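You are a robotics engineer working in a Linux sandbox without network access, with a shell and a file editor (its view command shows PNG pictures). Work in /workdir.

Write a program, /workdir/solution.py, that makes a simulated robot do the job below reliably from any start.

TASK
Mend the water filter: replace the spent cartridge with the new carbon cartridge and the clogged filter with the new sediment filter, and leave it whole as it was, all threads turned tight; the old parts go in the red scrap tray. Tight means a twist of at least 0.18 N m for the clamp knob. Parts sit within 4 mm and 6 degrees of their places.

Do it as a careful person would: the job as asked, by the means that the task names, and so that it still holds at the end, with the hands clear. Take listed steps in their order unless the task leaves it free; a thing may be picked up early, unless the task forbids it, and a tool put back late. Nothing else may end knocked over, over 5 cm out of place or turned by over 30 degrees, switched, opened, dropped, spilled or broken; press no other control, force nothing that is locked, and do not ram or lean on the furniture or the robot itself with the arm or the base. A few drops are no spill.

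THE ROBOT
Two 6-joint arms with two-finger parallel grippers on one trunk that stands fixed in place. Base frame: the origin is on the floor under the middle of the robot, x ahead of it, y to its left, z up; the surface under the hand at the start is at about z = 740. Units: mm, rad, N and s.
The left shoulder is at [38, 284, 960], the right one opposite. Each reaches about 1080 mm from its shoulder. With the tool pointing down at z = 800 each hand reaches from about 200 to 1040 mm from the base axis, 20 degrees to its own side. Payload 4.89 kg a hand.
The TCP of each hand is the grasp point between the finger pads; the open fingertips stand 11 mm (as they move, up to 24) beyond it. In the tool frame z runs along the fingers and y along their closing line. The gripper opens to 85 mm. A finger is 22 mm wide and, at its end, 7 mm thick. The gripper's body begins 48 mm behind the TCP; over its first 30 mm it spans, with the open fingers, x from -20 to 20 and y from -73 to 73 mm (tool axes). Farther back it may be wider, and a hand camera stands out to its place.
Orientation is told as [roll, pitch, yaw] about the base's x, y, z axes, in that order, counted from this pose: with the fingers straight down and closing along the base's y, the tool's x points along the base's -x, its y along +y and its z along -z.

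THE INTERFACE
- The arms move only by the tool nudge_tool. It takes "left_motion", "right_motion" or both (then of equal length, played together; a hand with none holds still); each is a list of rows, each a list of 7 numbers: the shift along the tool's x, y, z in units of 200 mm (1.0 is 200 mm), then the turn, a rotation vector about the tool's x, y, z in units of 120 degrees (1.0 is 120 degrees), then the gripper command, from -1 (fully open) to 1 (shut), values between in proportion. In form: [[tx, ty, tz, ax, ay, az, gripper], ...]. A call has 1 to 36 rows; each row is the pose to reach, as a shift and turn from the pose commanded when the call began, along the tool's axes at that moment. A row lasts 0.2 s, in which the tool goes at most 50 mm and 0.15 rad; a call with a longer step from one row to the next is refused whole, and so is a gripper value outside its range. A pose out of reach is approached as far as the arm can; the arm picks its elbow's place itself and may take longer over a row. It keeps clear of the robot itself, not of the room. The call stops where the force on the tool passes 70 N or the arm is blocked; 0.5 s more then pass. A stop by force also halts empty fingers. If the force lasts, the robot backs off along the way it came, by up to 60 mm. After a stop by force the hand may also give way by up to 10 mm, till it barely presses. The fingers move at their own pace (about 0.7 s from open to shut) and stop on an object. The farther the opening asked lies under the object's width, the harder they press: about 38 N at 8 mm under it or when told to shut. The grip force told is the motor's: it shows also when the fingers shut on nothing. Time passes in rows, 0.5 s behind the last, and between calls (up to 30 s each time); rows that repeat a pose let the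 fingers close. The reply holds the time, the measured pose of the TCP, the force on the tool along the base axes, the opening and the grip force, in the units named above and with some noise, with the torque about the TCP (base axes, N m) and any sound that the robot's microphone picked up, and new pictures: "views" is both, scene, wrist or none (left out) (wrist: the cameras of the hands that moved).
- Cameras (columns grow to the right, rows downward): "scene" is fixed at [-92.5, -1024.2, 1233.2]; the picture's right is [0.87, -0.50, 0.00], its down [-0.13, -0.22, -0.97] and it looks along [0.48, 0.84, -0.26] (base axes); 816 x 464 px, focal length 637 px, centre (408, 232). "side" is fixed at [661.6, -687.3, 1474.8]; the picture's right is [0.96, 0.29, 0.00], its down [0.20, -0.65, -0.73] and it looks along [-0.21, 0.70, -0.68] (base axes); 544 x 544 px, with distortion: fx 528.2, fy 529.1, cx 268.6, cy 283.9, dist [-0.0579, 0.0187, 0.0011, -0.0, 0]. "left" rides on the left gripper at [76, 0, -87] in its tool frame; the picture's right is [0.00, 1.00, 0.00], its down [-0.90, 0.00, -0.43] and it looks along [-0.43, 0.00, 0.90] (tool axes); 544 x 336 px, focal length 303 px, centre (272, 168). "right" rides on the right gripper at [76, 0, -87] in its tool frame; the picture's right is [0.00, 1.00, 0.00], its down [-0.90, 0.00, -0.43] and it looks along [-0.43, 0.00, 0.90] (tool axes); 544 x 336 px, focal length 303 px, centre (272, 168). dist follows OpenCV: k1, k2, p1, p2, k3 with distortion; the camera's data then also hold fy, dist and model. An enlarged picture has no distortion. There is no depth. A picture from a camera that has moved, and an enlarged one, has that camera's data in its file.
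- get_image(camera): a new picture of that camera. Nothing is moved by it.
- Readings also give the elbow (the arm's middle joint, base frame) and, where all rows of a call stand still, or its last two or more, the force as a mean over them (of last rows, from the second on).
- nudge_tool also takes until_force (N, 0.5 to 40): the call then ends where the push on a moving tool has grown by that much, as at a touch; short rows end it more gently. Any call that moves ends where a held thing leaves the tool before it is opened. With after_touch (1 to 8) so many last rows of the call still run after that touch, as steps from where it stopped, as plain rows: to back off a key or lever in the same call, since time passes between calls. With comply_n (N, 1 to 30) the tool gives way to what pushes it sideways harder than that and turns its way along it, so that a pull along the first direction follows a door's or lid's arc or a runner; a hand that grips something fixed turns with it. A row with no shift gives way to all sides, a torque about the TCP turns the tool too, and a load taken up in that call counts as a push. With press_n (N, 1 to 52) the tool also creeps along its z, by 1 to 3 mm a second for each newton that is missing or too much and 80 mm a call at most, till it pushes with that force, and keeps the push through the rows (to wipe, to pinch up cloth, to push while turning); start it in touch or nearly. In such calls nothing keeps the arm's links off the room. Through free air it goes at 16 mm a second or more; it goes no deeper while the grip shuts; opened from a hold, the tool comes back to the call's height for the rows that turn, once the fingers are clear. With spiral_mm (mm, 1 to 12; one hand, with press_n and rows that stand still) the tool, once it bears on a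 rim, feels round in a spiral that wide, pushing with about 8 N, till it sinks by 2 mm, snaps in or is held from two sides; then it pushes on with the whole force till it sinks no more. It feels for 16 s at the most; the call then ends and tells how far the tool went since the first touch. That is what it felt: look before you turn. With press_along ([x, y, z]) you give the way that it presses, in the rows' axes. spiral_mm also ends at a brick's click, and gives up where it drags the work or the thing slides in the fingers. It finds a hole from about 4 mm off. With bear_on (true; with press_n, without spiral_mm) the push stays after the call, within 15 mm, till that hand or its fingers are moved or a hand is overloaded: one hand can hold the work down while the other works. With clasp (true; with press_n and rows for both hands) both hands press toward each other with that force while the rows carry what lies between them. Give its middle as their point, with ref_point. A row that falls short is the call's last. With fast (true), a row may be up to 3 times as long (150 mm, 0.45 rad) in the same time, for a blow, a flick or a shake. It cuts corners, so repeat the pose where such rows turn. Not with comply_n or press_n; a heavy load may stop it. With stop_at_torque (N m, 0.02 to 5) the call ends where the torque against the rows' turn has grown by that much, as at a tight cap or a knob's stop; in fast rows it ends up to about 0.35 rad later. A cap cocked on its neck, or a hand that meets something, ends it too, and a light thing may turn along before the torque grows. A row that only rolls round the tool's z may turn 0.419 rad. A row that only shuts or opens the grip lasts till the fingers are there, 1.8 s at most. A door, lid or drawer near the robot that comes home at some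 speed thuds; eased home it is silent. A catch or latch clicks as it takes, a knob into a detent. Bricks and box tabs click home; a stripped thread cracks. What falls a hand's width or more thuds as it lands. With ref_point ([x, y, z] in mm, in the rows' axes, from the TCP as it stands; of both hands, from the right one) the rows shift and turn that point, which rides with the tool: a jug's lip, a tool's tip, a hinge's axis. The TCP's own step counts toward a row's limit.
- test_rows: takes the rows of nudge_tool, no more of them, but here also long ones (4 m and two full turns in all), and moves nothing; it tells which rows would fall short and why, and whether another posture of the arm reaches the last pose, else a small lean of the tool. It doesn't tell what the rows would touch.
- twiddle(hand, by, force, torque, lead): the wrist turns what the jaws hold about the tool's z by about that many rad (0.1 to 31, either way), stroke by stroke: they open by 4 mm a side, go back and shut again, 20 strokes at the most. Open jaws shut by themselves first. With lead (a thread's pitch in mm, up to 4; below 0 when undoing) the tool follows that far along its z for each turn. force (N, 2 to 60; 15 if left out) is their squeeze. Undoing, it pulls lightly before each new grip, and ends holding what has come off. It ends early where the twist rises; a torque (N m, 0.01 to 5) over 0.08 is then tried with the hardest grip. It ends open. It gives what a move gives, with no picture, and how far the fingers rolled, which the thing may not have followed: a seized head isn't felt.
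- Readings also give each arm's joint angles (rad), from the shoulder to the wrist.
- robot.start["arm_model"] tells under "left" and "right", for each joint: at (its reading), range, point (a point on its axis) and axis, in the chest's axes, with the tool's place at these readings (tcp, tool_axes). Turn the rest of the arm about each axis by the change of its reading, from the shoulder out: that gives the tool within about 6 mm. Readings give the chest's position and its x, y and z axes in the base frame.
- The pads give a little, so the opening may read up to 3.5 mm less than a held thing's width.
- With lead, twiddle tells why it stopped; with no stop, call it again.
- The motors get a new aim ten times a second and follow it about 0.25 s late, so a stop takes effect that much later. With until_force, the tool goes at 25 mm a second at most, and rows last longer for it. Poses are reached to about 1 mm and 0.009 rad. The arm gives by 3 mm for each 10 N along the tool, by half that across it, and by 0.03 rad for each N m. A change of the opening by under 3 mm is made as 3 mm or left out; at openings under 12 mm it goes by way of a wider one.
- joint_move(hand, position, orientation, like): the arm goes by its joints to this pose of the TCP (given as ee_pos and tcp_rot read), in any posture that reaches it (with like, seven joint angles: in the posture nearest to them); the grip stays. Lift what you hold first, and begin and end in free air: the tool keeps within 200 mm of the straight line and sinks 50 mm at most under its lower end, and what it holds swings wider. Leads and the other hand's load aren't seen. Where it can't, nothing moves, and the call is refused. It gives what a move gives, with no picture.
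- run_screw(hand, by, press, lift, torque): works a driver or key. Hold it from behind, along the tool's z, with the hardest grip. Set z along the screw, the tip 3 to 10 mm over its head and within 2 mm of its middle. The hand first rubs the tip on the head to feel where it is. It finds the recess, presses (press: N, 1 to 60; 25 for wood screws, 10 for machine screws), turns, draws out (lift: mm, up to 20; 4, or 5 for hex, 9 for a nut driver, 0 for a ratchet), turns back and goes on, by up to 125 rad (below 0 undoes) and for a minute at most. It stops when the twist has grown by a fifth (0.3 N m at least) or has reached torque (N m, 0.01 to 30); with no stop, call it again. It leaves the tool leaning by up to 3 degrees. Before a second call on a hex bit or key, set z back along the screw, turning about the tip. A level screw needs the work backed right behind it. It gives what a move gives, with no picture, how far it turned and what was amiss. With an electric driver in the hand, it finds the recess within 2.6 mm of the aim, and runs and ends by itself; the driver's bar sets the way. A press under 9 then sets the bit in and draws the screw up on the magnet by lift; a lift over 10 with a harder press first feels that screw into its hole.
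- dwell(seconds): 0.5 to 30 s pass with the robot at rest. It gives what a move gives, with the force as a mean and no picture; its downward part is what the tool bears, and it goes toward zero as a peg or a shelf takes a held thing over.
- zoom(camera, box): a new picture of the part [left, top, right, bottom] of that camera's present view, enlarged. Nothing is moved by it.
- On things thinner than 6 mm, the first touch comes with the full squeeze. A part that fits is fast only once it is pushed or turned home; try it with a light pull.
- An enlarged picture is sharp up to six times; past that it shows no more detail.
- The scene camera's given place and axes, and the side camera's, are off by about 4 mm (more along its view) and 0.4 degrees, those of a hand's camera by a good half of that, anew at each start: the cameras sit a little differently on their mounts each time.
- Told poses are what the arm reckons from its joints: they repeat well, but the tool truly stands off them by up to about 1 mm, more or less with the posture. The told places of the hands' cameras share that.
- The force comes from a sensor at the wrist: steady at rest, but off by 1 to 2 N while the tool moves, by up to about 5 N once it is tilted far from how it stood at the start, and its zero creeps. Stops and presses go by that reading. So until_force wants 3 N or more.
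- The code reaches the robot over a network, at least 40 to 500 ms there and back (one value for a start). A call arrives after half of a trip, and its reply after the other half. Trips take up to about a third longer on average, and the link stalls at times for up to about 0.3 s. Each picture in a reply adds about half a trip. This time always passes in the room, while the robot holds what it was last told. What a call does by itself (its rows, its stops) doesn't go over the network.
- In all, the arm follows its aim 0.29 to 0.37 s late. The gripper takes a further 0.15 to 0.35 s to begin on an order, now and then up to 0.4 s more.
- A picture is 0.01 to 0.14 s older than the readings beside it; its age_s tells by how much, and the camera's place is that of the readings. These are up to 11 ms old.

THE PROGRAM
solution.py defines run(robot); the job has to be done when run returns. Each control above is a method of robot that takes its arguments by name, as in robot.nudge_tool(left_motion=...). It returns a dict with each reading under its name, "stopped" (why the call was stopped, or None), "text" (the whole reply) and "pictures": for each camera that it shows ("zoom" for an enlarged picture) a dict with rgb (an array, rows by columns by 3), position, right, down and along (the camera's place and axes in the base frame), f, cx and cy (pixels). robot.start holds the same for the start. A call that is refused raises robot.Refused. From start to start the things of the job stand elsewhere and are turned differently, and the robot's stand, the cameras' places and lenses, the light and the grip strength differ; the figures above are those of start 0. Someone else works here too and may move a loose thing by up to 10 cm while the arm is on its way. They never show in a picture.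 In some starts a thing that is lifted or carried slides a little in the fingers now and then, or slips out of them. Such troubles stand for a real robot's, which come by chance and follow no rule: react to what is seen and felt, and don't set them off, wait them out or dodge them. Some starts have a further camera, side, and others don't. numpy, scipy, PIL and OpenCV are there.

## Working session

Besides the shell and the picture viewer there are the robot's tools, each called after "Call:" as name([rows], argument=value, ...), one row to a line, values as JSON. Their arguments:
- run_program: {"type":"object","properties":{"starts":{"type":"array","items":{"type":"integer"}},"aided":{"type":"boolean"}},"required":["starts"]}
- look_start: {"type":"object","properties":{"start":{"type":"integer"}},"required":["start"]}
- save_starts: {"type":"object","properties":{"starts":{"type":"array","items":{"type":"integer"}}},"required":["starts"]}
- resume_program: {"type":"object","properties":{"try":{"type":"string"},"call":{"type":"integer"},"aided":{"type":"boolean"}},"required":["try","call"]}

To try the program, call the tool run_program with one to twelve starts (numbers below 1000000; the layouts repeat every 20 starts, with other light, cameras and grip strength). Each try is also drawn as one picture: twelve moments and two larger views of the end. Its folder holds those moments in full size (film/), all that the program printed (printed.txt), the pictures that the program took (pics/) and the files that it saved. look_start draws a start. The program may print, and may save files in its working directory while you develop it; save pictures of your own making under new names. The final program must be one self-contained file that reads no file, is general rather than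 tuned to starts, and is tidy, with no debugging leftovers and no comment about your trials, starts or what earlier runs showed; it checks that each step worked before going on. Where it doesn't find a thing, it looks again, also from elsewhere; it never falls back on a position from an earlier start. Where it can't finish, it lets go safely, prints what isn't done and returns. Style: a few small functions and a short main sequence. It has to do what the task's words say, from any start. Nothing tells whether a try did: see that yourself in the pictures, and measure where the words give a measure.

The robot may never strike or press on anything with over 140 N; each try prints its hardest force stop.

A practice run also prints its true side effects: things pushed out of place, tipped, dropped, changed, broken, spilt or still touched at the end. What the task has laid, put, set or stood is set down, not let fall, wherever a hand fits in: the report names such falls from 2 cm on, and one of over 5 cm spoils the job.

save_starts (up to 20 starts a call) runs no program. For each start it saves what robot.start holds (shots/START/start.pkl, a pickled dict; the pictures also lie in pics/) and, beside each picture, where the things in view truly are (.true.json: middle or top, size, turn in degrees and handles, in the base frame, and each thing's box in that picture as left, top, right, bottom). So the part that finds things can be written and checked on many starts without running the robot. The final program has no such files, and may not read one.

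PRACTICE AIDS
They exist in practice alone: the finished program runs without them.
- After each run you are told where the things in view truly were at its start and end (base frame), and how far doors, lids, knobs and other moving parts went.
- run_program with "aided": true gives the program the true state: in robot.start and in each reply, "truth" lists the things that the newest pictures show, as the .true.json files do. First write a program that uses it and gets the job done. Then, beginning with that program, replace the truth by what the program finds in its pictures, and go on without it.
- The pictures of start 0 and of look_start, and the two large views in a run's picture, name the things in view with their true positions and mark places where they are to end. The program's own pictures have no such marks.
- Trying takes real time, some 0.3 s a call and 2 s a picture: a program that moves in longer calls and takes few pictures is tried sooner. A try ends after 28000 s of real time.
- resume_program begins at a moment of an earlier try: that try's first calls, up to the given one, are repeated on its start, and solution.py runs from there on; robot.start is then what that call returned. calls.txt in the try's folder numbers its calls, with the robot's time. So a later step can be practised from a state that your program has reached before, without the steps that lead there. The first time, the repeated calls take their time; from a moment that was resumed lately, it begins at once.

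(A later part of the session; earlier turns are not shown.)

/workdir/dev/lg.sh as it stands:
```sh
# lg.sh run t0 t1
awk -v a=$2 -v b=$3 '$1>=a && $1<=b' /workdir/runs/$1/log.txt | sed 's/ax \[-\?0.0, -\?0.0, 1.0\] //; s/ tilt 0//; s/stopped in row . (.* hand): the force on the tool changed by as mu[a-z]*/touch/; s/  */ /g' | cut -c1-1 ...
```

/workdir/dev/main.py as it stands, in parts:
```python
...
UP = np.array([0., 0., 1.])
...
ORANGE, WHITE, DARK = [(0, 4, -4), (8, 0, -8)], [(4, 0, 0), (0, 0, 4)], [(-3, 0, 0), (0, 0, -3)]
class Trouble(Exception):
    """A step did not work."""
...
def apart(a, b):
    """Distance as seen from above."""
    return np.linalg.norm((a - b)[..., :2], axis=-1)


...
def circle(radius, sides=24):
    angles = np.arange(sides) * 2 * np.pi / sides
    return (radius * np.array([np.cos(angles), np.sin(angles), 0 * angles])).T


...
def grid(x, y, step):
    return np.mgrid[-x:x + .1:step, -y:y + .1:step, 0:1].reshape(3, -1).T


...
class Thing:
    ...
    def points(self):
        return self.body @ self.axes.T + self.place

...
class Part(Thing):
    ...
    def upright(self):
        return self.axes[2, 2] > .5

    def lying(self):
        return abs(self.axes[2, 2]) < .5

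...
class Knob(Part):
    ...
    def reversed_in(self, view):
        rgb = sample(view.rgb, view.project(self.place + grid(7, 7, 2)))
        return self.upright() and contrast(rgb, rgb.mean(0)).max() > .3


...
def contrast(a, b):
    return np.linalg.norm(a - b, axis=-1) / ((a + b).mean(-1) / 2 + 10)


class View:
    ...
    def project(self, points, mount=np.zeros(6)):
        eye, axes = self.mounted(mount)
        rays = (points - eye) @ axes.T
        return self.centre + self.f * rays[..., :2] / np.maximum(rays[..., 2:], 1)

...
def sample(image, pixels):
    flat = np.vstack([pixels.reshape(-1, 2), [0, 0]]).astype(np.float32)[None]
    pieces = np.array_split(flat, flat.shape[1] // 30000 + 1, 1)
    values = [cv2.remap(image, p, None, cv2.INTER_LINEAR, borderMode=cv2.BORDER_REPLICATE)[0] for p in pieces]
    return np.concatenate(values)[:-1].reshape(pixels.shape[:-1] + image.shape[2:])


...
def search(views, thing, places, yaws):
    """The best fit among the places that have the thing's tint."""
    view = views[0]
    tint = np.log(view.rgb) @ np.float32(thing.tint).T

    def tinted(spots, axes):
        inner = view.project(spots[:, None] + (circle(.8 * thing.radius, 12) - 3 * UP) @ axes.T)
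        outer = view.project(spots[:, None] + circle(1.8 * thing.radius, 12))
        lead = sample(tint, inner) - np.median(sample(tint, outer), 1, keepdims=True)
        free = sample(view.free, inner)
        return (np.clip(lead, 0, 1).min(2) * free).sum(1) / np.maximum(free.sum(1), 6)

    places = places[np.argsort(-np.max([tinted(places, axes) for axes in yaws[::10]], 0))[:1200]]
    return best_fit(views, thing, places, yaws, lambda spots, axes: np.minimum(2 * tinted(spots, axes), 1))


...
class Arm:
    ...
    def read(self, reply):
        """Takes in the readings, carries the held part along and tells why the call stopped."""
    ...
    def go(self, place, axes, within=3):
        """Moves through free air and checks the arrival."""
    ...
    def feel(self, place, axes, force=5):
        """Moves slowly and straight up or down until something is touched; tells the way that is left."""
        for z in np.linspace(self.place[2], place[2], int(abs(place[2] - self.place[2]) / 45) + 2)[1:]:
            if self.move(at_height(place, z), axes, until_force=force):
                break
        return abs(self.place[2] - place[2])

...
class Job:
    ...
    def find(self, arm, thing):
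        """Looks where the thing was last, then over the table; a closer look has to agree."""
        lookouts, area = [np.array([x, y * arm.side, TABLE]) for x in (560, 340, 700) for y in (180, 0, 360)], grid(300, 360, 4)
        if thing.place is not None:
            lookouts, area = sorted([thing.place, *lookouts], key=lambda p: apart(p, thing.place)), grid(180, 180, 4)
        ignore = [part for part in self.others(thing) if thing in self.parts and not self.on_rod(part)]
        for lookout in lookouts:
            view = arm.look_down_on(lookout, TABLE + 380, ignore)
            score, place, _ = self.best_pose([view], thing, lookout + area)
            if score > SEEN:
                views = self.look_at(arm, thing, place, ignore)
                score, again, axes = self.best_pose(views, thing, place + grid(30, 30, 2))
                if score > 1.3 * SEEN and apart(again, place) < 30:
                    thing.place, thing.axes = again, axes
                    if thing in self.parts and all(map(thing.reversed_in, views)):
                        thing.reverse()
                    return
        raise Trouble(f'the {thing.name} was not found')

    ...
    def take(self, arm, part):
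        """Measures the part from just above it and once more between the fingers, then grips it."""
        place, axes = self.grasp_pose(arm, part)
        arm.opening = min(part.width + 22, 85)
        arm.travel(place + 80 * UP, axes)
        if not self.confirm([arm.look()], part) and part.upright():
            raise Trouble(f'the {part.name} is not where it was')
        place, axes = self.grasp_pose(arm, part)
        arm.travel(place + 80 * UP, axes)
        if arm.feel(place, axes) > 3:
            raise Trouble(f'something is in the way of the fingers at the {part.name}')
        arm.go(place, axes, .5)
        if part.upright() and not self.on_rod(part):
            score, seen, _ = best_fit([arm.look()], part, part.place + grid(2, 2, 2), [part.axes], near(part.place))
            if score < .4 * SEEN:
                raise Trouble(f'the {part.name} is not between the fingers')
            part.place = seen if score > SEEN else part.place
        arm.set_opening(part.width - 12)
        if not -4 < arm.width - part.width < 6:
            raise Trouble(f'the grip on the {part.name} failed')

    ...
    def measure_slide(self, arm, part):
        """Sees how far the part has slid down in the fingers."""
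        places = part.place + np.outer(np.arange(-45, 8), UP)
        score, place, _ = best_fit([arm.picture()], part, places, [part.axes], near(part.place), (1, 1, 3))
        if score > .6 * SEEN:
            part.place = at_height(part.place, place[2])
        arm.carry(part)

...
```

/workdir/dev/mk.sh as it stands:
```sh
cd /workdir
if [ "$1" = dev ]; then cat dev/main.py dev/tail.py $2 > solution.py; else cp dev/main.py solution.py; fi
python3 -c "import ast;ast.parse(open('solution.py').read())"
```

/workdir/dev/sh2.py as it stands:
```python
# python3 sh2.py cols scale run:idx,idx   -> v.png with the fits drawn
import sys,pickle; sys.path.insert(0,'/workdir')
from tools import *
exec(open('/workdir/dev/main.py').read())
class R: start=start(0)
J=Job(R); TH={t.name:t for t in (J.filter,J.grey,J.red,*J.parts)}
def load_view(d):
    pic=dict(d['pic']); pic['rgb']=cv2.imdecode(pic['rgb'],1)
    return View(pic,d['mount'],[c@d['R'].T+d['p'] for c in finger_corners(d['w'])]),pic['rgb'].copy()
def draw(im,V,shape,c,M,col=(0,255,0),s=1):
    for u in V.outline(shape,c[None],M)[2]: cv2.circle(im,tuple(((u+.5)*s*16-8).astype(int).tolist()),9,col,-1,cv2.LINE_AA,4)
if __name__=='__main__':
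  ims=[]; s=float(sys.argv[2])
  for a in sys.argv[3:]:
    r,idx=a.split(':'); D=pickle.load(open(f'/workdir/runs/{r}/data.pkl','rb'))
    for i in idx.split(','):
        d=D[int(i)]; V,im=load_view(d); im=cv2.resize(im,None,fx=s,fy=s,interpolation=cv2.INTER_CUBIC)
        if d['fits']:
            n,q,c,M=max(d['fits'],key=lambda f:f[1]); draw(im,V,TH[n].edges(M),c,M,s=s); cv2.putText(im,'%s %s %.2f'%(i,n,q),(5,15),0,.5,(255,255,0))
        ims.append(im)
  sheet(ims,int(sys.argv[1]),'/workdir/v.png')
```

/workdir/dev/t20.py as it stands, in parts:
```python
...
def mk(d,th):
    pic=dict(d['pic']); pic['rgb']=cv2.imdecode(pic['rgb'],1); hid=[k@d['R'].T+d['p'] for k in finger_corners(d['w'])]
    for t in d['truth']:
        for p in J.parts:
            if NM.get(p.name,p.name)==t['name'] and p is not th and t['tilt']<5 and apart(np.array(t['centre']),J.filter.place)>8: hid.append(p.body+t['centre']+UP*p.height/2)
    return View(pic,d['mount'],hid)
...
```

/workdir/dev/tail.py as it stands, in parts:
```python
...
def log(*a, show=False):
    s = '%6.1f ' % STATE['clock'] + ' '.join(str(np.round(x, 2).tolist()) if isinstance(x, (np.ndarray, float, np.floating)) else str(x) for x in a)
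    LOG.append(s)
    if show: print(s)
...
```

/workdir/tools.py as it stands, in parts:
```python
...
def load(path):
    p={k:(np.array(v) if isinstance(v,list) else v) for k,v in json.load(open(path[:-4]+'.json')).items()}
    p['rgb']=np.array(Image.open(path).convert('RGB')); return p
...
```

View /workdir/v.png

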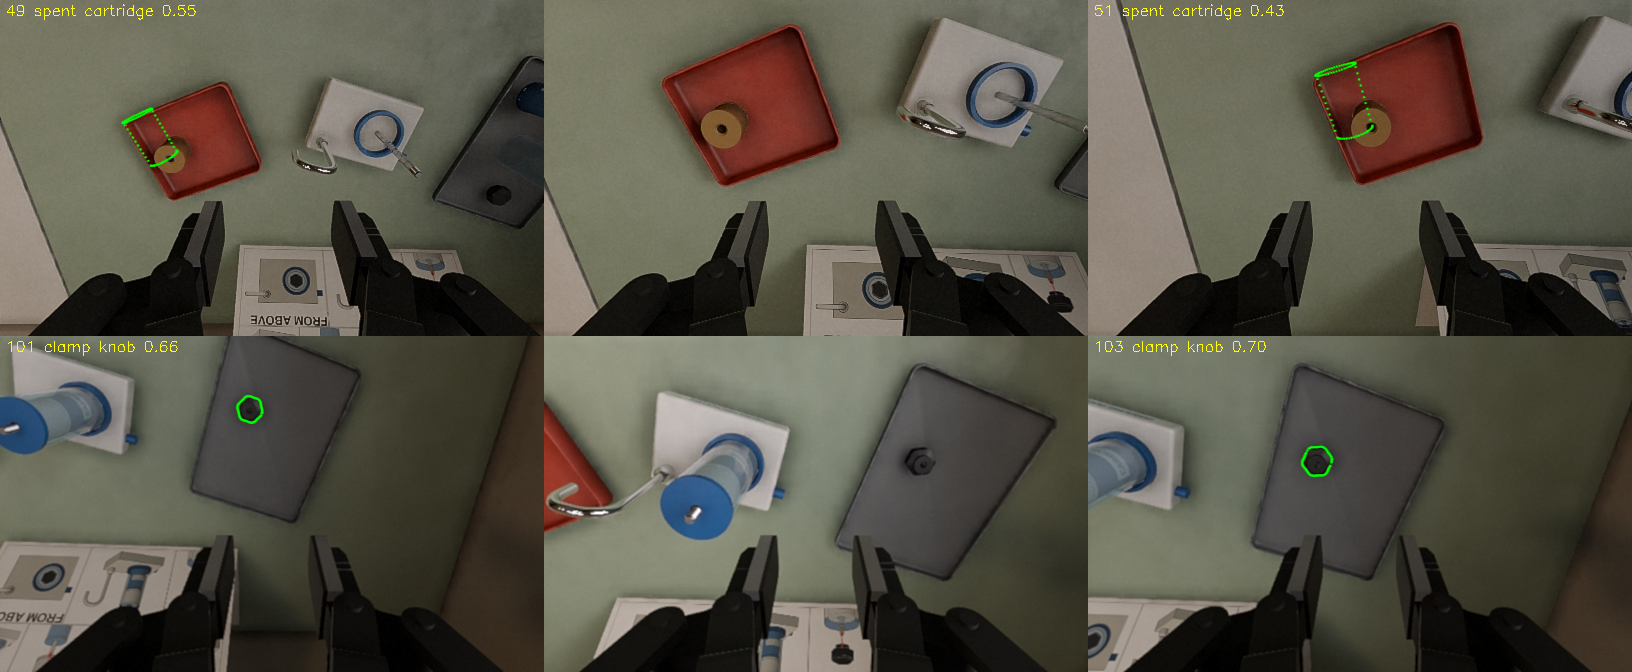

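```bash
cd /workdir/dev; cat > t23.py <<'E'
import sys; sys.argv=['x','']
exec(open("t20.py").read().rsplit("if __name__",1)[0])
res={}; rg={}; J.filter.place=np.zeros(3)
for f in sorted(glob.glob('../runs/0[12][0156790]_*/data.pkl')):
    if '010_' in f or '011_' in f: continue
    for i,d in enumerate(pickle.load(open(f,'rb'))):
        if not d['mount'].any(): continue
        for t in d['truth'] or []:
            if t['name']=='clamp knob' and t['centre'][2]<765 and d['w']>50 and d['R'][2,2]<-.99 and apart(d['p'],np.array(t['centre']))<150 and 950<d['p'][2]<1060 and t['tilt']%180<5:
                V=mk(d,J.knob); top=np.array(t['centre'])+UP*11.5; px=V.project(top+grid(7,7,2))
                if sample(V.free,V.project(top+circle(22))).min()<1: continue
                c=sample(V.rgb,px); c2=sample(V.rgb,V.project(top+grid(8,8,1)))
                res.setdefault(t['tilt']//20*20,[]).append((round(float(contrast(c,c.mean(0)).max()),2),f[8:20],i))
            if t['name'] in('spent cartridge','clogged filter','red scrap tray') and d['cam']=='right' and d['p'][2]>950 and (t['centre'][2]<790) and t['centre'][2]>700:
                V=mk(d,J.knob); c=np.array(t['centre'])+([0,0,0] if 'tray' not in t['name'] else [0,0,-10]); px=V.project(c+grid(6,6,6))
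                if sample(V.free,px).min()<1: continue
                c=np.median(sample(V.rgb,px),0); rg.setdefault(t['name'],[]).append(c[0]/c[1])
for k,v in res.items(): print(k,len(v),[x[0] for x in sorted(v)][-30:], sorted(v)[-3:], sorted(v)[:3])
for k,v in rg.items(): print(k,len(v),np.percentile(v,[0,5,25,50,75,95,100]).round(2))
E
python3 t23.py
```

```text
0 18 [0.03, 0.06, 0.07, 0.08, 0.08, 0.08, 0.08, 0.08, 0.09, 0.09, 0.1, 0.1, 0.1, 0.1, 0.1, 0.1, 0.14, 0.15] [(0.1, '021_start6/d', 78), (0.14, '016_start38/', 72), (0.15, '016_start39/', 131)] [(0.03, '017_start28/', 42), (0.06, '021_start6/d', 73), (0.07, '021_start15/', 95)]
180 3 [0.59, 0.63, 0.69] [(0.59, '020_start9/d', 49), (0.63, '020_start9/d', 44), (0.69, '020_start9/d', 43)] [(0.59, '020_start9/d', 49), (0.63, '020_start9/d', 44), (0.69, '020_start9/d', 43)]
red scrap tray 204 [1.09 1.96 2.16 2.29 2.43 2.7  2.88]
```

```bash
cd /workdir; grep -n "TROUBLE\|found" runs/021_start6/log.txt | cut -c1-170 | tail -22; grep -h "room" runs/02[01]_*/log.txt runs/019_*/log.txt | grep pose | awk '{print $NF}' | sort -n | head -30 | tr '\n' ' '
```

```text
3:  10.6 found water filter [720.08, -1.4, 782.0] [0.0, 0.0, 1.0] err [0.3, -3.8, 0.0] tilt 0
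8:  35.5 found red tray [688.44, -272.31, 770.0] [0.0, 0.0, 1.0] err [1.4, -3.3, 0.0] tilt 0
11:  47.6 found water filter [721.1, 1.85, 782.0] [0.0, 0.0, 1.0] err [1.3, -0.6, 0.0] tilt 0
16:  72.4 found grey tray [630.75, 264.93, 754.0] [0.0, 0.0, 1.0] err [1.7, -0.1, 0.0] tilt 0
23:  81.2 found carbon cartridge [560.58, 204.4, 819.0] [0.0, 0.0, 1.0] err [0.6, 0.4, 0.5] tilt 0
30:  90.4 found sediment filter [542.39, 292.69, 786.0] [0.0, 0.0, 1.0] err [1.4, 0.7, 0.0] tilt 0
58: 427.4 TROUBLE TEST DROP clogged filter
66: 443.6 found clogged filter [720.3, 1.12, 887.0] [0.0, 0.0, 1.0] err [0.3, -1.9, 0.0] tilt 0
95: 567.7 TROUBLE the carbon cartridge slipped out of the fingers
103: 586.3 found carbon cartridge [566.41, 199.52, 819.0] [0.0, 0.0, 1.0] err [0.4, 0.5, 0.5] tilt 0
135: 716.9 TROUBLE TEST DROP housing
143: 736.1 found housing [749.77, 73.03, 773.0] [0.55, -0.84, -0.0] err [1.7, 0.5, -3.0] tilt 97
148: 750.1 TROUBLE something is in the way of the fingers at the housing
156: 768.6 found housing [749.57, 72.76, 773.0] [0.55, -0.84, -0.0] err [1.6, 0.4, -3.0] tilt 97
161: 782.3 TROUBLE something is in the way of the fingers at the housing
169: 800.7 found housing [749.75, 72.86, 773.0] [0.55, -0.84, -0.0] err [1.6, 0.4, -3.0] tilt 97
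174: 814.1 TROUBLE something is in the way of the fingers at the housing
182: 832.8 found housing [749.63, 72.8, 773.0] [0.55, -0.84, -0.0] err [1.4, 0.2, -3.0] tilt 97
187: 846.3 TROUBLE something is in the way of the fingers at the housing
195: 864.9 found housing [749.4, 73.23, 773.0] [0.55, -0.84, -0.0] err [1.2, 0.7, -3.0] tilt 97
200: 878.5 TROUBLE something is in the way of the fingers at the housing
-14.57 -12.99 -12.99 -12.86 -12.86 -12.21 -7.04 -7.04 -6.44 -6.44 -4.46 -4.46 -4.25 -2.37 -1.19 -0.77 -0.74 -0.71 -0.61 -0.53 -0.48 -0.32 0.31 0.33 3.43 4.14 4.35 5.79 6.57 6.83 
```

```bash
cd /workdir/dev; cat > t24.py <<'E'
import sys; sys.argv=['x','']
exec(open("t20.py").read().rsplit("if __name__",1)[0])
rg={}; J.filter.place=np.zeros(3)
D=pickle.load(open('../runs/021_start12/data.pkl','rb'))
for i in (101,102,103,104):
    V=mk(D[i],J.knob); c=sample(V.rgb,V.project(np.array([579.6, 206.61, 767.0])+grid(7,7,2))); print(i,contrast(c,c.mean(0)).max())
for f in sorted(glob.glob('../runs/0[12][0156790]_*/data.pkl')):
    if '010_' in f or '011_' in f: continue
    for i,d in enumerate(pickle.load(open(f,'rb'))):
        if not d['mount'].any(): continue
        for n,q,p,a in d['fits']:
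            if n in('spent cartridge','clogged filter','clamp knob') and q>.4 and '021_start12' not in f:
                V=mk(d,J.knob); px=V.project(p+(circle(.8*TH[n].radius,12)-3*UP)@a.T)
                if sample(V.free,px).min()<1: continue
                c=np.median(sample(V.rgb,px),0); rg.setdefault(n,[]).append(c[0]/c[1])
for k,v in rg.items(): print(k,len(v),np.percentile(v,[0,5,25,50,75,95,100]).round(2))
E
python3 t24.py; sh lg.sh 021_start6 730 752;  python3 sh2.py 2 1.3 021_start6:$(grep -o "#[0-9]* housing" ../runs/021_start6/log.txt | tr -d '#a-z ' | uniq | tail -3 | head -2 | paste -sd,)
```

```text
101 0.49949595
102 0.8826906
103 0.27775177
104 0.5633845
clamp knob 179 [0.77 1.01 1.06 1.09 1.14 1.25 1.38]
 736.1 #68 housing q 0.03 [658.55, 175.49, 872.0] err [-54.5, 49.5, 32.0] tilt 97
 736.1 #68 housing q 0.56 [679.57, 180.06, 773.0] ax [-0.55, 0.84, 0.0] err [1.7, 0.5, -3.0] tilt 97
 736.1 #68 housing q 0.14 [720.9, 1.63, 898.0] err [7.9, -124.4, 58.0] tilt 97
 736.1 found housing [749.77, 73.03, 773.0] [0.55, -0.84, -0.0] err [1.7, 0.5, -3.0] tilt 97
 736.1 pose [738.8, 89.75, 773.0] heading -56.74 room -0.61
 743.0 #69 housing q 0.43 [749.98, 75.62, 773.0] ax [0.59, -0.81, -0.0] err [-0.8, 1.3, -3.0] tilt 97
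 743.0 pose [738.19, 91.77, 773.0] heading -53.86 room -0.53
 750.1 stop left touch [738.1, 91.6, 782.2] [0.2, -0.6, 1.1]
 750.1 TROUBLE something is in the way of the fingers at the housing
```

View /workdir/v.png

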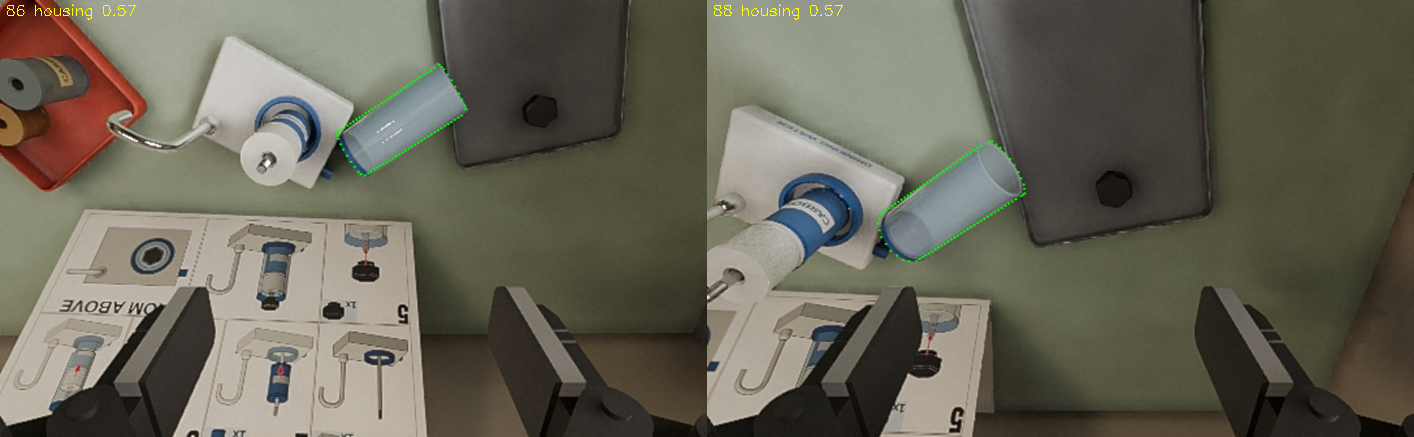

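```bash
cd /workdir/dev; cp main.py main_c.py; python3 - <<'E'
s=open('main.py').read()
def rep(a,b):
    global s
    assert s.count(a)==1,(s.count(a),a); s=s.replace(a,b)
rep("""        rgb = sample(view.rgb, view.project(self.place + grid(7, 7, 2)))
        return self.upright() and contrast(rgb, rgb.mean(0)).max() > .3
""","""        top = view.project(self.place + grid(7, 7, 2))
        rgb = sample(view.rgb, top)
        return self.upright() and sample(view.free, top).min() > .99 and contrast(rgb, rgb.mean(0)).max() > .3
""")
rep("all(map(thing.reversed_in, views))","any(map(thing.reversed_in, views))")
rep("""    tint = np.log(view.rgb) @ np.float32(thing.tint).T
""","""    tint = np.log(view.rgb) @ np.float32(thing.tint).T
    usable = view.free * ((thing.tint is not DARK) | (view.rgb[..., 0] < 1.7 * view.rgb[..., 1]))
""")
rep("""        free = sample(view.free, inner)
        return (np.clip(lead, 0, 1).min(2) * free).sum(1) / np.maximum(free.sum(1), 6)
""","""        return (np.clip(lead, 0, 1).min(2) * sample(usable, inner)).sum(1) / np.maximum(sample(view.free, inner).sum(1), 6)
""")
rep('"""The best fit among the places that have the thing\'s tint."""','"""The best fit among the places that have the thing\'s tint; red does not count as dark."""')
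rep("< -10:\n","< -20:\n")
rep("""        if arm.feel(place, axes) > 3:
            raise Trouble(f'something is in the way of the fingers at the {part.name}')
        arm.go(place, axes, .5)
""","""        if arm.feel(place, axes) > (12 if part.lying() else 3):
            raise Trouble(f'something is in the way of the fingers at the {part.name}')
        if not part.lying():
            arm.go(place, axes, .5)
""")
rep("""        places = part.place + np.outer(np.arange(-45, 8), UP)
""","""        most = np.clip(part.points()[:, 2].max() - arm.place[2] + 22, 0, 45)
        places = part.place + np.outer(np.arange(-most, 8), UP)
""")
open('main.py','w').write(s)
E
sh mk.sh dev; python3 t20.py clamp; python3 t20.py hous
```

```text
020_start10:42 [769, 211, 759] tilt  90 | 0.58(4) 0.74(1) | 0.37(6) 0.76(1) rev [False, False]
020_start11:42 [361, 313, 755] tilt  90 | 0.49(4) 0.68(1) | 0.45(4) 0.54(1) rev [False, False]
020_start3:42 [274, 160, 755] tilt  90 | 0.51(4) 0.74(1) | 0.45(5) 0.80(1) rev [False, False]
020_start4:42 [506, 280, 759] tilt  56 | 0.90(4) 0.53(4) | 0.73(4) 0.52(3) rev [True, True]
020_start6:42 [677, 306, 759] tilt  90 | 0.56(5) 0.71(1) | 0.35(6) 0.61(1) rev [False, False]
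020_start7:42 [503, 400, 751] tilt   0 | 0.91(1) 0.60(6) | 0.90(1) 0.55(6) rev [False, False]
020_start9:42 [266, 138, 751] tilt 180 | 0.90(1) 0.63(7) | 0.87(2) 0.45(6) rev [True, True]
020_start10:48 [451, 354, 769] tilt  90 | 0.17(110) 0.61(1) | 0.07(43) 0.53(1) rev [True, True]
020_start11:48 [405, 290, 769] tilt  90 | 0.25(55) 0.35(8) | 0.07(50) 0.29(5) rev [True, True]
020_start4:48 [598, 230, 808] tilt   0 | 0.82(0) 0.30(166) | 0.77(0) 0.30(93) rev [False, False]
020_start6:48 [390, 103, 769] tilt  90 | 0.11(60) 0.41(3) | 0.06(76) 0.41(1) rev [False, False]
020_start7:48 [565, 553, 769] tilt  90 | 0.22(39) 0.72(1) | 0.21(40) 0.69(2) rev [False, False]
020_start9:48 [357, 250, 804] tilt   0 | 0.81(0) 0.21(67) | 0.78(1) 0.19(47) rev [False, False]
```

Call:
run_program(starts=[26,35,37,39,30,31,32,33,36,20], aided=true)

```text
start 26: the program ran to its end; ended at 854 s after 336 calls; force stops 0; side effects: none; picture: runs/022_start26/film.png
truly, at the start (base frame, mm): water filter middle [704.0, -26.0, 827.0], turned -119.0 degrees; carbon cartridge middle [560.0, 203.0, 781.0], turned -78.0 degrees; sediment filter middle [541.0, 291.0, 765.0], turned -78.0 degrees; clear housing middle [720.0, 2.0, 834.0], turned -119.0 degrees; clamp knob middle [720.0, 2.0, 909.0], turned -119.0 degrees; spent cartridge middle [720.0, 2.0, 807.0], turned -119.0 degrees; clogged filter middle [720.0, 2.0, 866.0], turned -119.0 degrees; filter scrap top [687.0, -269.0, 744.0], turned -55.0 degrees; grey tray middle [629.0, 264.0, 747.0], turned -78.0 degrees
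truly, at the end (base frame, mm): water filter middle [704.0, -26.0, 827.0], turned -119.0 degrees; carbon cartridge middle [719.0, 2.0, 807.0], turned -149.0 degrees; sediment filter middle [718.0, 3.0, 866.0], turned -147.0 degrees; clear housing middle [719.0, 3.0, 834.0], turned -119.0 degrees; clamp knob middle [719.0, 2.0, 909.0], turned -157.0 degrees; spent cartridge middle [666.0, -238.0, 781.0], turned -125.0 degrees; clogged filter middle [707.0, -298.0, 765.0], turned -178.0 degrees; filter scrap top [687.0, -269.0, 744.0], turned -55.0 degrees
 603.3 TROUBLE the clamp knob is not between the fingers
The filter is mended.

start 35: the program ran to its end; ended at 855 s after 364 calls; force stops 0; side effects: none; picture: runs/022_start35/film.png
truly, at the start (base frame, mm): water filter middle [526.0, 4.0, 827.0], turned -79.0 degrees; carbon cartridge middle [488.0, 222.0, 781.0], turned -83.0 degrees; sediment filter middle [478.0, 311.0, 765.0], turned -83.0 degrees; clear housing middle [519.0, 36.0, 834.0], turned -79.0 degrees; clamp knob middle [519.0, 36.0, 909.0], turned -79.0 degrees; spent cartridge middle [519.0, 36.0, 807.0], turned -79.0 degrees; clogged filter middle [519.0, 36.0, 866.0], turned -79.0 degrees; filter scrap top [544.0, -224.0, 744.0], turned -102.0 degrees; red scrap tray middle [544.0, -224.0, 755.0], turned -102.0 degrees; leaflet middle [801.0, -81.0, 873.0], turned -77.0 degrees; grey tray middle [563.0, 276.0, 747.0], turned -83.0 degrees
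truly, at the end (base frame, mm): water filter middle [522.0, 8.0, 827.0], turned -81.0 degrees; carbon cartridge middle [518.0, 41.0, 807.0], turned -139.0 degrees; sediment filter middle [517.0, 41.0, 866.0], turned -84.0 degrees; clear housing middle [517.0, 40.0, 834.0], turned -68.0 degrees; clamp knob middle [517.0, 40.0, 909.0], turned -95.0 degrees; spent cartridge middle [551.0, -187.0, 781.0], turned -42.0 degrees; clogged filter middle [535.0, -259.0, 765.0], turned -40.0 degrees; filter scrap top [544.0, -224.0, 744.0], turned -102.0 degrees
The filter is mended.

start 37: the program ran to its end; ended at 1048 s after 447 calls; force stops 0; side effects: none; picture: runs/022_start37/film.png
truly, at the start (base frame, mm): water filter middle [757.0, 35.0, 827.0], turned -120.0 degrees; carbon cartridge middle [609.0, 266.0, 781.0], turned -92.0 degrees; sediment filter middle [612.0, 356.0, 765.0], turned -92.0 degrees; clear housing middle [774.0, 63.0, 834.0], turned -120.0 degrees; clamp knob middle [774.0, 63.0, 909.0], turned -120.0 degrees; spent cartridge middle [774.0, 63.0, 807.0], turned -120.0 degrees; clogged filter middle [774.0, 63.0, 866.0], turned -120.0 degrees; filter scrap top [678.0, -245.0, 744.0], turned -99.0 degrees; red scrap tray middle [678.0, -245.0, 755.0], turned -99.0 degrees
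truly, at the end (base frame, mm): water filter middle [759.0, 38.0, 827.0], turned -116.0 degrees; carbon cartridge middle [772.0, 67.0, 807.0], turned -152.0 degrees; sediment filter middle [772.0, 67.0, 866.0], turned -154.0 degrees; clear housing middle [773.0, 67.0, 834.0], turned -119.0 degrees; clamp knob middle [774.0, 68.0, 909.0], turned -151.0 degrees; spent cartridge middle [681.0, -211.0, 781.0], turned -36.0 degrees; clogged filter middle [671.0, -282.0, 765.0], turned -76.0 degrees; filter scrap top [678.0, -245.0, 744.0], turned -99.0 degrees
The filter is mended.

start 39: the program ran to its end; ended at 776 s after 294 calls; force stops 0; side effects: none; picture: runs/022_start39/film.png
truly, at the start (base frame, mm): water filter middle [628.0, -44.0, 827.0], turned -66.0 degrees; carbon cartridge middle [587.0, 227.0, 781.0], turned -100.0 degrees; sediment filter middle [603.0, 316.0, 765.0], turned -100.0 degrees; clear housing middle [615.0, -15.0, 834.0], turned -66.0 degrees; clamp knob middle [615.0, -15.0, 909.0], turned -66.0 degrees; spent cartridge middle [615.0, -15.0, 807.0], turned -66.0 degrees; clogged filter middle [615.0, -15.0, 866.0], turned -66.0 degrees; filter scrap top [669.0, -310.0, 744.0], turned -57.0 degrees; red scrap tray middle [669.0, -310.0, 755.0], turned -57.0 degrees
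truly, at the end (base frame, mm): water filter middle [628.0, -44.0, 827.0], turned -66.0 degrees; carbon cartridge middle [615.0, -15.0, 807.0], turned -142.0 degrees; sediment filter middle [614.0, -15.0, 866.0], turned -125.0 degrees; clear housing middle [615.0, -15.0, 834.0], turned -62.0 degrees; clamp knob middle [615.0, -15.0, 909.0], turned -95.0 degrees; spent cartridge middle [648.0, -280.0, 781.0], turned -113.0 degrees; clogged filter middle [687.0, -341.0, 765.0], turned -113.0 degrees; filter scrap top [669.0, -310.0, 744.0], turned -57.0 degrees
The filter is mended.

start 30: the program ran to its end; ended at 895 s after 360 calls; force stops 0; side effects: none; picture: runs/022_start30/film.png
truly, at the start (base frame, mm): water filter middle [695.0, -44.0, 827.0], turned -128.0 degrees; carbon cartridge middle [586.0, 172.0, 781.0], turned -101.0 degrees; sediment filter middle [602.0, 260.0, 765.0], turned -101.0 degrees; clear housing middle [715.0, -18.0, 834.0], turned -128.0 degrees; clamp knob middle [715.0, -18.0, 909.0], turned -128.0 degrees; spent cartridge middle [715.0, -18.0, 807.0], turned -128.0 degrees; clogged filter middle [715.0, -18.0, 866.0], turned -128.0 degrees; filter scrap top [627.0, -281.0, 744.0], turned -90.0 degrees; red scrap tray middle [627.0, -281.0, 755.0], turned -90.0 degrees
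truly, at the end (base frame, mm): water filter middle [695.0, -44.0, 827.0], turned -128.0 degrees; carbon cartridge middle [716.0, -19.0, 807.0], turned -157.0 degrees; sediment filter middle [716.0, -19.0, 866.0], turned -97.0 degrees; clear housing middle [715.0, -18.0, 834.0], turned -121.0 degrees; clamp knob middle [715.0, -18.0, 909.0], turned -155.0 degrees; spent cartridge middle [630.0, -245.0, 781.0], turned -33.0 degrees; clogged filter middle [627.0, -318.0, 765.0], turned -84.0 degrees; filter scrap top [627.0, -281.0, 744.0], turned -90.0 degrees
The filter is mended.

start 31: the program ran to its end; ended at 1015 s after 461 calls; force stops 0; side effects: none; picture: runs/022_start31/film.png
truly, at the start (base frame, mm): water filter middle [591.0, -25.0, 827.0], turned -66.0 degrees; carbon cartridge middle [520.0, 185.0, 781.0], turned -90.0 degrees; sediment filter middle [520.0, 275.0, 765.0], turned -90.0 degrees; clear housing middle [578.0, 5.0, 834.0], turned -66.0 degrees; clamp knob middle [578.0, 5.0, 909.0], turned -66.0 degrees; spent cartridge middle [578.0, 5.0, 807.0], turned -66.0 degrees; clogged filter middle [578.0, 5.0, 866.0], turned -66.0 degrees; filter scrap top [632.0, -308.0, 744.0], turned -115.0 degrees; grey tray middle [600.0, 229.0, 747.0], turned -90.0 degrees; red scrap tray middle [632.0, -308.0, 755.0], turned -115.0 degrees
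truly, at the end (base frame, mm): water filter middle [591.0, -23.0, 827.0], turned -65.0 degrees; carbon cartridge middle [576.0, 5.0, 807.0], turned -51.0 degrees; sediment filter middle [576.0, 6.0, 866.0], turned -73.0 degrees; clear housing middle [578.0, 6.0, 834.0], turned -64.0 degrees; clamp knob middle [578.0, 6.0, 909.0], turned -96.0 degrees; spent cartridge middle [648.0, -277.0, 781.0], turned -36.0 degrees; clogged filter middle [617.0, -343.0, 765.0], turned -37.0 degrees; filter scrap top [632.0, -308.0, 744.0], turned -115.0 degrees
The filter is mended.

start 32: the program ran to its end; ended at 850 s after 330 calls; force stops 0; side effects: none; picture: runs/022_start32/film.png
truly, at the start (base frame, mm): water filter middle [568.0, -52.0, 827.0], turned -107.0 degrees; carbon cartridge middle [529.0, 217.0, 781.0], turned -109.0 degrees; sediment filter middle [559.0, 302.0, 765.0], turned -109.0 degrees; clear housing middle [577.0, -21.0, 834.0], turned -107.0 degrees; clamp knob middle [577.0, -21.0, 909.0], turned -107.0 degrees; spent cartridge middle [577.0, -21.0, 807.0], turned -107.0 degrees; clogged filter middle [577.0, -21.0, 866.0], turned -107.0 degrees; filter scrap top [600.0, -301.0, 744.0], turned -69.0 degrees; red scrap tray middle [600.0, -301.0, 755.0], turned -69.0 degrees; grey tray middle [619.0, 233.0, 747.0], turned -109.0 degrees
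truly, at the end (base frame, mm): water filter middle [567.0, -52.0, 827.0], turned -107.0 degrees; carbon cartridge middle [578.0, -22.0, 807.0], turned -144.0 degrees; sediment filter middle [578.0, -21.0, 866.0], turned -129.0 degrees; clear housing middle [578.0, -21.0, 834.0], turned -108.0 degrees; clamp knob middle [577.0, -21.0, 909.0], turned -156.0 degrees; spent cartridge middle [586.0, -268.0, 781.0], turned -137.0 degrees; clogged filter middle [611.0, -335.0, 765.0], turned 170.0 degrees; filter scrap top [600.0, -301.0, 744.0], turned -69.0 degrees
The filter is mended.

start 33: the program ran to its end; ended at 869 s after 348 calls; force stops 0; side effects: none; picture: runs/022_start33/film.png
truly, at the start (base frame, mm): water filter middle [693.0, 19.0, 827.0], turned -62.0 degrees; carbon cartridge middle [563.0, 207.0, 781.0], turned -91.0 degrees; sediment filter middle [565.0, 297.0, 765.0], turned -91.0 degrees; clear housing middle [678.0, 48.0, 834.0], turned -62.0 degrees; clamp knob middle [678.0, 48.0, 909.0], turned -62.0 degrees; spent cartridge middle [678.0, 48.0, 807.0], turned -62.0 degrees; clogged filter middle [678.0, 48.0, 866.0], turned -62.0 degrees; filter scrap top [653.0, -263.0, 744.0], turned -100.0 degrees; grey tray middle [644.0, 250.0, 747.0], turned -91.0 degrees; red scrap tray middle [653.0, -263.0, 755.0], turned -100.0 degrees
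truly, at the end (base frame, mm): water filter middle [693.0, 20.0, 827.0], turned -62.0 degrees; carbon cartridge middle [679.0, 49.0, 807.0], turned -53.0 degrees; sediment filter middle [678.0, 49.0, 866.0], turned -64.0 degrees; clear housing middle [678.0, 48.0, 834.0], turned -57.0 degrees; clamp knob middle [678.0, 48.0, 909.0], turned -95.0 degrees; spent cartridge middle [658.0, -225.0, 781.0], turned -25.0 degrees; clogged filter middle [647.0, -297.0, 765.0], turned -19.0 degrees; filter scrap top [653.0, -263.0, 744.0], turned -100.0 degrees
The filter is mended.

start 36: the program ran to its end; ended at 1222 s after 542 calls; force stops 0; side effects: none; picture: runs/022_start36/film.png
truly, at the start (base frame, mm): water filter middle [587.0, 26.0, 827.0], turned -119.0 degrees; carbon cartridge middle [544.0, 253.0, 781.0], turned -101.0 degrees; sediment filter middle [561.0, 342.0, 765.0], turned -101.0 degrees; clear housing middle [602.0, 55.0, 834.0], turned -119.0 degrees; clamp knob middle [602.0, 55.0, 909.0], turned -119.0 degrees; spent cartridge middle [602.0, 55.0, 807.0], turned -119.0 degrees; clogged filter middle [602.0, 55.0, 866.0], turned -119.0 degrees; filter scrap top [602.0, -243.0, 744.0], turned -117.0 degrees; red scrap tray middle [602.0, -243.0, 755.0], turned -117.0 degrees; grey tray middle [631.0, 283.0, 747.0], turned -101.0 degrees
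truly, at the end (base frame, mm): water filter middle [591.0, 31.0, 827.0], turned -114.0 degrees; carbon cartridge middle [603.0, 60.0, 807.0], turned -146.0 degrees; sediment filter middle [603.0, 60.0, 866.0], turned -158.0 degrees; clear housing middle [604.0, 61.0, 834.0], turned -117.0 degrees; clamp knob middle [604.0, 61.0, 909.0], turned -157.0 degrees; spent cartridge middle [618.0, -212.0, 781.0], turned -48.0 degrees; clogged filter middle [587.0, -278.0, 765.0], turned -106.0 degrees; filter scrap top [602.0, -243.0, 744.0], turned -117.0 degrees
The filter is mended.

start 20: the program ran to its end; ended at 840 s after 330 calls; force stops 0; side effects: none; picture: runs/022_start20/film.png
truly, at the start (base frame, mm): water filter middle [560.0, -8.0, 827.0], turned -76.0 degrees; carbon cartridge middle [549.0, 224.0, 781.0], turned -80.0 degrees; sediment filter middle [533.0, 313.0, 765.0], turned -80.0 degrees; clear housing middle [553.0, 24.0, 834.0], turned -76.0 degrees; clamp knob middle [553.0, 24.0, 909.0], turned -76.0 degrees; spent cartridge middle [553.0, 24.0, 807.0], turned -76.0 degrees; clogged filter middle [553.0, 24.0, 866.0], turned -76.0 degrees; filter scrap top [490.0, -242.0, 744.0], turned -68.0 degrees; grey tray middle [620.0, 283.0, 747.0], turned -80.0 degrees; red scrap tray middle [490.0, -242.0, 755.0], turned -68.0 degrees
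truly, at the end (base frame, mm): water filter middle [555.0, -4.0, 827.0], turned -82.0 degrees; carbon cartridge middle [551.0, 27.0, 807.0], turned -142.0 degrees; sediment filter middle [551.0, 26.0, 866.0], turned -116.0 degrees; clear housing middle [551.0, 27.0, 834.0], turned -68.0 degrees; clamp knob middle [551.0, 28.0, 909.0], turned -96.0 degrees; spent cartridge middle [476.0, -207.0, 781.0], turned -139.0 degrees; clogged filter middle [502.0, -275.0, 765.0], turned -127.0 degrees; filter scrap top [490.0, -242.0, 744.0], turned -68.0 degrees; red scrap tray middle [490.0, -242.0, 755.0], turned -68.0 degrees
The filter is mended.
```

```bash
cd /workdir; for s in 36 37 31 20 35; do echo == $s; grep "water filter q\|BROUGHT\| on \|tight" runs/022_start$s/log.txt | sed 's/ax \[[^]]*\] //; s/ tilt 0//; s/  */ /g' | cut -c1-130 | tail -19; done
```

```text
== 36
 911.5 stop left stopped in row 1 (left hand): the force on the tool changed by as much [602.6, 62.4, 940.0] [1.0, -0.7, 1.1]
 919.0 stop left stopped in row 1 (left hand): the force on the tool changed by as much [601.4, 65.2, 940.7] [0.7, -0.5, 1.8]
 926.5 stop left stopped in row 1 (left hand): the force on the tool changed by as much [600.9, 64.1, 940.7] [0.7, -0.3, 1.8]
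 933.9 stop left stopped in row 1 (left hand): the force on the tool changed by as much [600.1, 63.1, 940.6] [0.7, -0.4, 2.2]
 941.5 stop left stopped in row 1 (left hand): the force on the tool changed by as much [600.5, 61.8, 940.7] [0.9, -0.2, 1.3]
 948.9 stop left stopped in row 1 (left hand): the force on the tool changed by as much [601.2, 62.5, 940.7] [0.3, 0.1, 2.8]
 956.5 stop left stopped in row 1 (left hand): the force on the tool changed by as much [603.4, 62.4, 939.3] [1.1, -1.9, 1.3]
 964.0 stop left stopped in row 1 (left hand): the force on the tool changed by as much [603.2, 65.1, 940.8] [1.1, -0.3, 1.7]
 971.6 stop left stopped in row 1 (left hand): the force on the tool changed by as much [602.3, 65.5, 940.7] [0.5, 0.0, 1.6]
 979.1 stop left stopped in row 1 (left hand): the force on the tool changed by as much [600.1, 65.7, 940.8] [0.9, -0.1, 1.8]
 986.7 stop left stopped in row 1 (left hand): the force on the tool changed by as much [599.2, 65.6, 940.9] [0.1, 0.3, 1.6]
 994.1 stop left stopped in row 1 (left hand): the force on the tool changed by as much [598.4, 64.0, 940.6] [0.4, -0.7, 1.1]
1001.7 stop left stopped in row 1 (left hand): the force on the tool changed by as much [599.4, 62.3, 940.8] [0.1, -0.3, 1.7]
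1009.3 stop left stopped in row 1 (left hand): the force on the tool changed by as much [599.7, 61.1, 940.7] [0.4, 0.1, 2.4]
1016.8 stop left stopped in row 1 (left hand): the force on the tool changed by as much [601.8, 60.8, 939.9] [1.4, 0.2, 0.7]
1024.7 stop left stopped in row 1 (left hand): the force on the tool changed by as much [603.7, 61.3, 932.3] [3.1, -2.5, 1.0]
1024.7 on clamp knob [2.72, -2.2, 8.11] F [3.1, -2.5, 1.0]
1211.5 tight [-0.01, -0.02, -0.01, -0.04, 0.0, -0.02, 0.06, 0.2, 0.36] [603.2, 61.0, 927.9]
1218.5 BROUGHT clamp knob [2.77, -2.08, 0.0]
== 37
 739.8 stop left stopped in row 1 (left hand): the force on the tool changed by as much [772.7, 67.1, 897.0] [0.4, -0.5, -1.1]
 746.2 stop left stopped in row 1 (left hand): the force on the tool changed by as much [773.2, 67.4, 897.1] [0.3, -0.2, -1.2]
 752.7 stop left stopped in row 1 (left hand): the force on the tool changed by as much [774.8, 66.7, 895.9] [0.0, -1.7, -0.6]
 758.9 stop left stopped in row 1 (left hand): the force on the tool changed by as much [774.6, 69.5, 898.6] [0.3, -4.3, -0.2]
 765.3 stop left stopped in row 1 (left hand): the force on the tool changed by as much [773.8, 70.1, 898.5] [0.5, -2.5, -0.5]
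 771.7 stop left stopped in row 1 (left hand): the force on the tool changed by as much [772.6, 69.7, 898.8] [2.0, -3.5, -0.7]
 778.0 stop left stopped in row 1 (left hand): the force on the tool changed by as much [771.3, 69.2, 899.1] [5.6, -5.2, -1.1]
 784.4 stop left stopped in row 1 (left hand): the force on the tool changed by as much [770.6, 68.4, 899.2] [5.8, -2.7, -2.1]
 790.8 stop left stopped in row 1 (left hand): the force on the tool changed by as much [770.3, 66.6, 899.0] [2.8, -0.6, -0.9]
 797.1 stop left stopped in row 1 (left hand): the force on the tool changed by as much [772.1, 66.5, 897.7] [0.7, -0.7, -1.3]
 803.6 stop left stopped in row 1 (left hand): the force on the tool changed by as much [773.8, 65.6, 895.9] [1.1, -0.4, -1.6]
 810.5 stop left stopped in row 1 (left hand): the force on the tool changed by as much [774.4, 66.7, 880.0] [0.5, -0.6, -1.0]
 810.5 on housing [1.91, -1.42, 0.22] F [0.5, -0.6, -1.0]
 816.8 BROUGHT housing [1.56, -1.96, 0.22]
 841.4 #86 water filter q 0.37 [773.39, 68.66, 782.0] err [-1.9, 3.0, 0.0]
 854.9 stop left stopped in row 1 (left hand): the force on the tool changed by as much [773.7, 68.3, 935.8] [0.2, 0.0, -1.0]
 854.9 on clamp knob [0.2, -0.33, 8.11] F [0.2, 0.0, -1.0]
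1036.0 tight [0.01, -0.01, 0.01, 0.01, -0.01, 0.0, 0.0, 0.03, 0.26] [774.1, 67.6, 927.1]
1043.4 BROUGHT clamp knob [0.03, -0.2, 0.0]
== 31
 712.9 stop left stopped in row 1 (left hand): the force on the tool changed by as much [574.5, 8.2, 899.5] [2.8, -2.7, -0.7]
 719.1 stop left stopped in row 1 (left hand): the force on the tool changed by as much [574.0, 7.6, 899.6] [5.3, -3.8, -2.6]
 725.4 stop left stopped in row 1 (left hand): the force on the tool changed by as much [573.4, 6.4, 899.2] [6.6, -0.3, -0.7]
 730.6 stop left stopped in row 1 (left hand): the force on the tool changed by as much [574.1, 4.7, 899.2] [2.7, 1.2, -0.1]
 737.1 stop left stopped in row 1 (left hand): the force on the tool changed by as much [575.2, 4.7, 898.0] [-0.1, 0.8, -0.2]
 743.8 stop left stopped in row 1 (left hand): the force on the tool changed by as much [577.2, 5.0, 887.6] [0.0, 0.2, -0.8]
 750.2 stop left stopped in row 1 (left hand): the force on the tool changed by as much [577.1, 5.2, 880.8] [0.3, 0.6, -1.1]
 750.2 on housing [0.8, -2.16, 0.47] F [0.3, 0.6, -1.1]
 756.4 BROUGHT housing [1.2, -1.12, 0.47]
 781.7 #81 water filter q 0.3 [576.19, 7.61, 782.0] err [-1.1, 1.2, 0.0]
 793.0 stop left stopped in row 1 (left hand): the force on the tool changed by as much [576.3, 6.8, 938.9] [2.1, -0.9, 0.9]
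 799.1 stop left stopped in row 1 (left hand): the force on the tool changed by as much [577.9, 7.4, 938.9] [-0.1, -1.4, -0.3]
 805.4 stop left stopped in row 1 (left hand): the force on the tool changed by as much [576.5, 8.8, 940.6] [0.4, 0.4, 0.4]
 811.5 stop left stopped in row 1 (left hand): the force on the tool changed by as much [575.2, 8.8, 940.6] [0.0, 0.1, 0.6]
 817.8 stop left stopped in row 1 (left hand): the force on the tool changed by as much [574.6, 7.8, 940.7] [0.1, 0.2, 1.1]
 824.3 stop left stopped in row 1 (left hand): the force on the tool changed by as much [577.8, 5.9, 932.0] [3.4, -2.4, 0.2]
 824.3 on clamp knob [1.72, -1.74, 8.05] F [3.4, -2.4, 0.2]
1005.1 tight [0.03, 0.0, 0.03, 0.01, 0.03, 0.03, 0.03, -0.14, 0.29] [577.4, 6.0, 925.7]
1011.3 BROUGHT clamp knob [1.5, -1.31, 0.0]
== 20
 508.0 on carbon cartridge [-0.49, 1.78, 0.31] F [0.0, -0.5, 0.6]
 513.7 BROUGHT carbon cartridge [-0.82, 2.21, 0.31]
 537.4 #52 water filter q 0.43 [550.65, 25.68, 782.0] err [0.2, -2.5, 0.0]
 548.3 stop left stopped in row 2 (left hand): the force on the tool changed by as much [549.6, 26.4, 925.6] [0.4, 0.5, -0.6]
 553.8 stop left stopped in row 1 (left hand): the force on the tool changed by as much [551.4, 26.4, 926.2] [-2.8, 4.9, 1.3]
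 562.4 stop left stopped in row 1 (left hand): the force on the tool changed by as much [550.7, 26.9, 875.2] [0.0, -0.1, 0.5]
 562.4 on sediment filter [0.6, 1.18, 0.02] F [0.0, -0.1, 0.5]
 568.1 BROUGHT sediment filter [-0.14, 1.49, 0.02]
 590.0 #59 water filter q 0.57 [549.13, 26.71, 782.0] err [-1.3, -0.5, 0.0]
 605.5 stop left stopped in row 2 (left hand): the force on the tool changed by as much [548.3, 26.7, 897.0] [0.1, 0.9, -0.3]
 611.1 stop left stopped in row 1 (left hand): the force on the tool changed by as much [549.3, 26.7, 897.3] [-0.1, 0.1, -1.2]
 617.4 stop left stopped in row 1 (left hand): the force on the tool changed by as much [548.7, 27.4, 878.5] [0.1, -0.1, 0.3]
 617.4 on housing [0.79, 0.5, 0.19] F [0.1, -0.1, 0.3]
 623.1 BROUGHT housing [0.94, 0.51, 0.19]
 642.9 #66 water filter q 0.31 [549.74, 26.52, 782.0] err [-0.7, -0.7, 0.0]
 653.3 stop left stopped in row 1 (left hand): the force on the tool changed by as much [550.5, 27.6, 931.9] [1.2, 2.8, 1.1]
 653.3 on clamp knob [0.83, 1.04, 8.09] F [1.2, 2.8, 1.1]
 831.4 tight [-0.01, 0.0, 0.0, -0.01, -0.03, 0.0, -0.01, -0.22, 0.4] [549.3, 28.0, 928.6]
 837.1 BROUGHT clamp knob [0.87, 1.04, 0.0]
== 35
 546.5 stop left stopped in row 2 (left hand): the force on the tool changed by as much [515.8, 40.5, 915.0] [0.3, -0.3, -0.6]
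 554.1 stop left stopped in row 1 (left hand): the force on the tool changed by as much [516.2, 40.5, 874.8] [-0.5, -1.6, 0.4]
 554.1 on sediment filter [0.97, -0.33, 0.0] F [-0.5, -1.6, 0.4]
 559.7 BROUGHT sediment filter [0.62, -0.22, 0.0]
 580.2 #59 water filter q 0.66 [515.21, 40.37, 782.0] err [-1.3, 1.2, 0.0]
 597.3 stop left stopped in row 2 (left hand): the force on the tool changed by as much [516.3, 39.8, 886.7] [0.4, -1.1, 2.4]
 597.3 on housing [0.8, -0.48, 0.27] F [0.4, -1.1, 2.4]
 603.3 BROUGHT housing [0.13, -0.37, 0.27]
 621.9 #64 water filter q 0.33 [515.14, 41.48, 782.0] err [-1.3, 2.3, 0.0]
 631.3 stop left stopped in row 1 (left hand): the force on the tool changed by as much [514.8, 42.0, 940.8] [-0.4, -0.8, 0.9]
 636.5 stop left stopped in row 1 (left hand): the force on the tool changed by as much [516.1, 40.5, 937.8] [-0.7, -1.2, 0.4]
 641.7 stop left stopped in row 1 (left hand): the force on the tool changed by as much [515.8, 42.0, 939.8] [0.1, -1.8, 1.1]
 646.8 stop left stopped in row 1 (left hand): the force on the tool changed by as much [514.7, 42.5, 940.7] [-0.1, -1.1, 1.3]
 651.9 stop left stopped in row 1 (left hand): the force on the tool changed by as much [513.3, 41.6, 941.0] [-0.2, -0.2, 1.2]
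 657.1 stop left stopped in row 1 (left hand): the force on the tool changed by as much [514.8, 40.8, 939.4] [-0.2, -0.7, 0.8]
 662.5 stop left stopped in row 1 (left hand): the force on the tool changed by as much [516.3, 39.7, 932.3] [3.3, -2.3, 0.7]
 662.5 on clamp knob [1.18, -1.78, 8.14] F [3.3, -2.3, 0.7]
 846.4 tight [0.01, 0.01, 0.03, 0.01, 0.0, 0.0, 0.02, 0.03, 0.3] [516.8, 40.0, 928.3]
 852.0 BROUGHT clamp knob [1.85, -1.81, 0.0]
```

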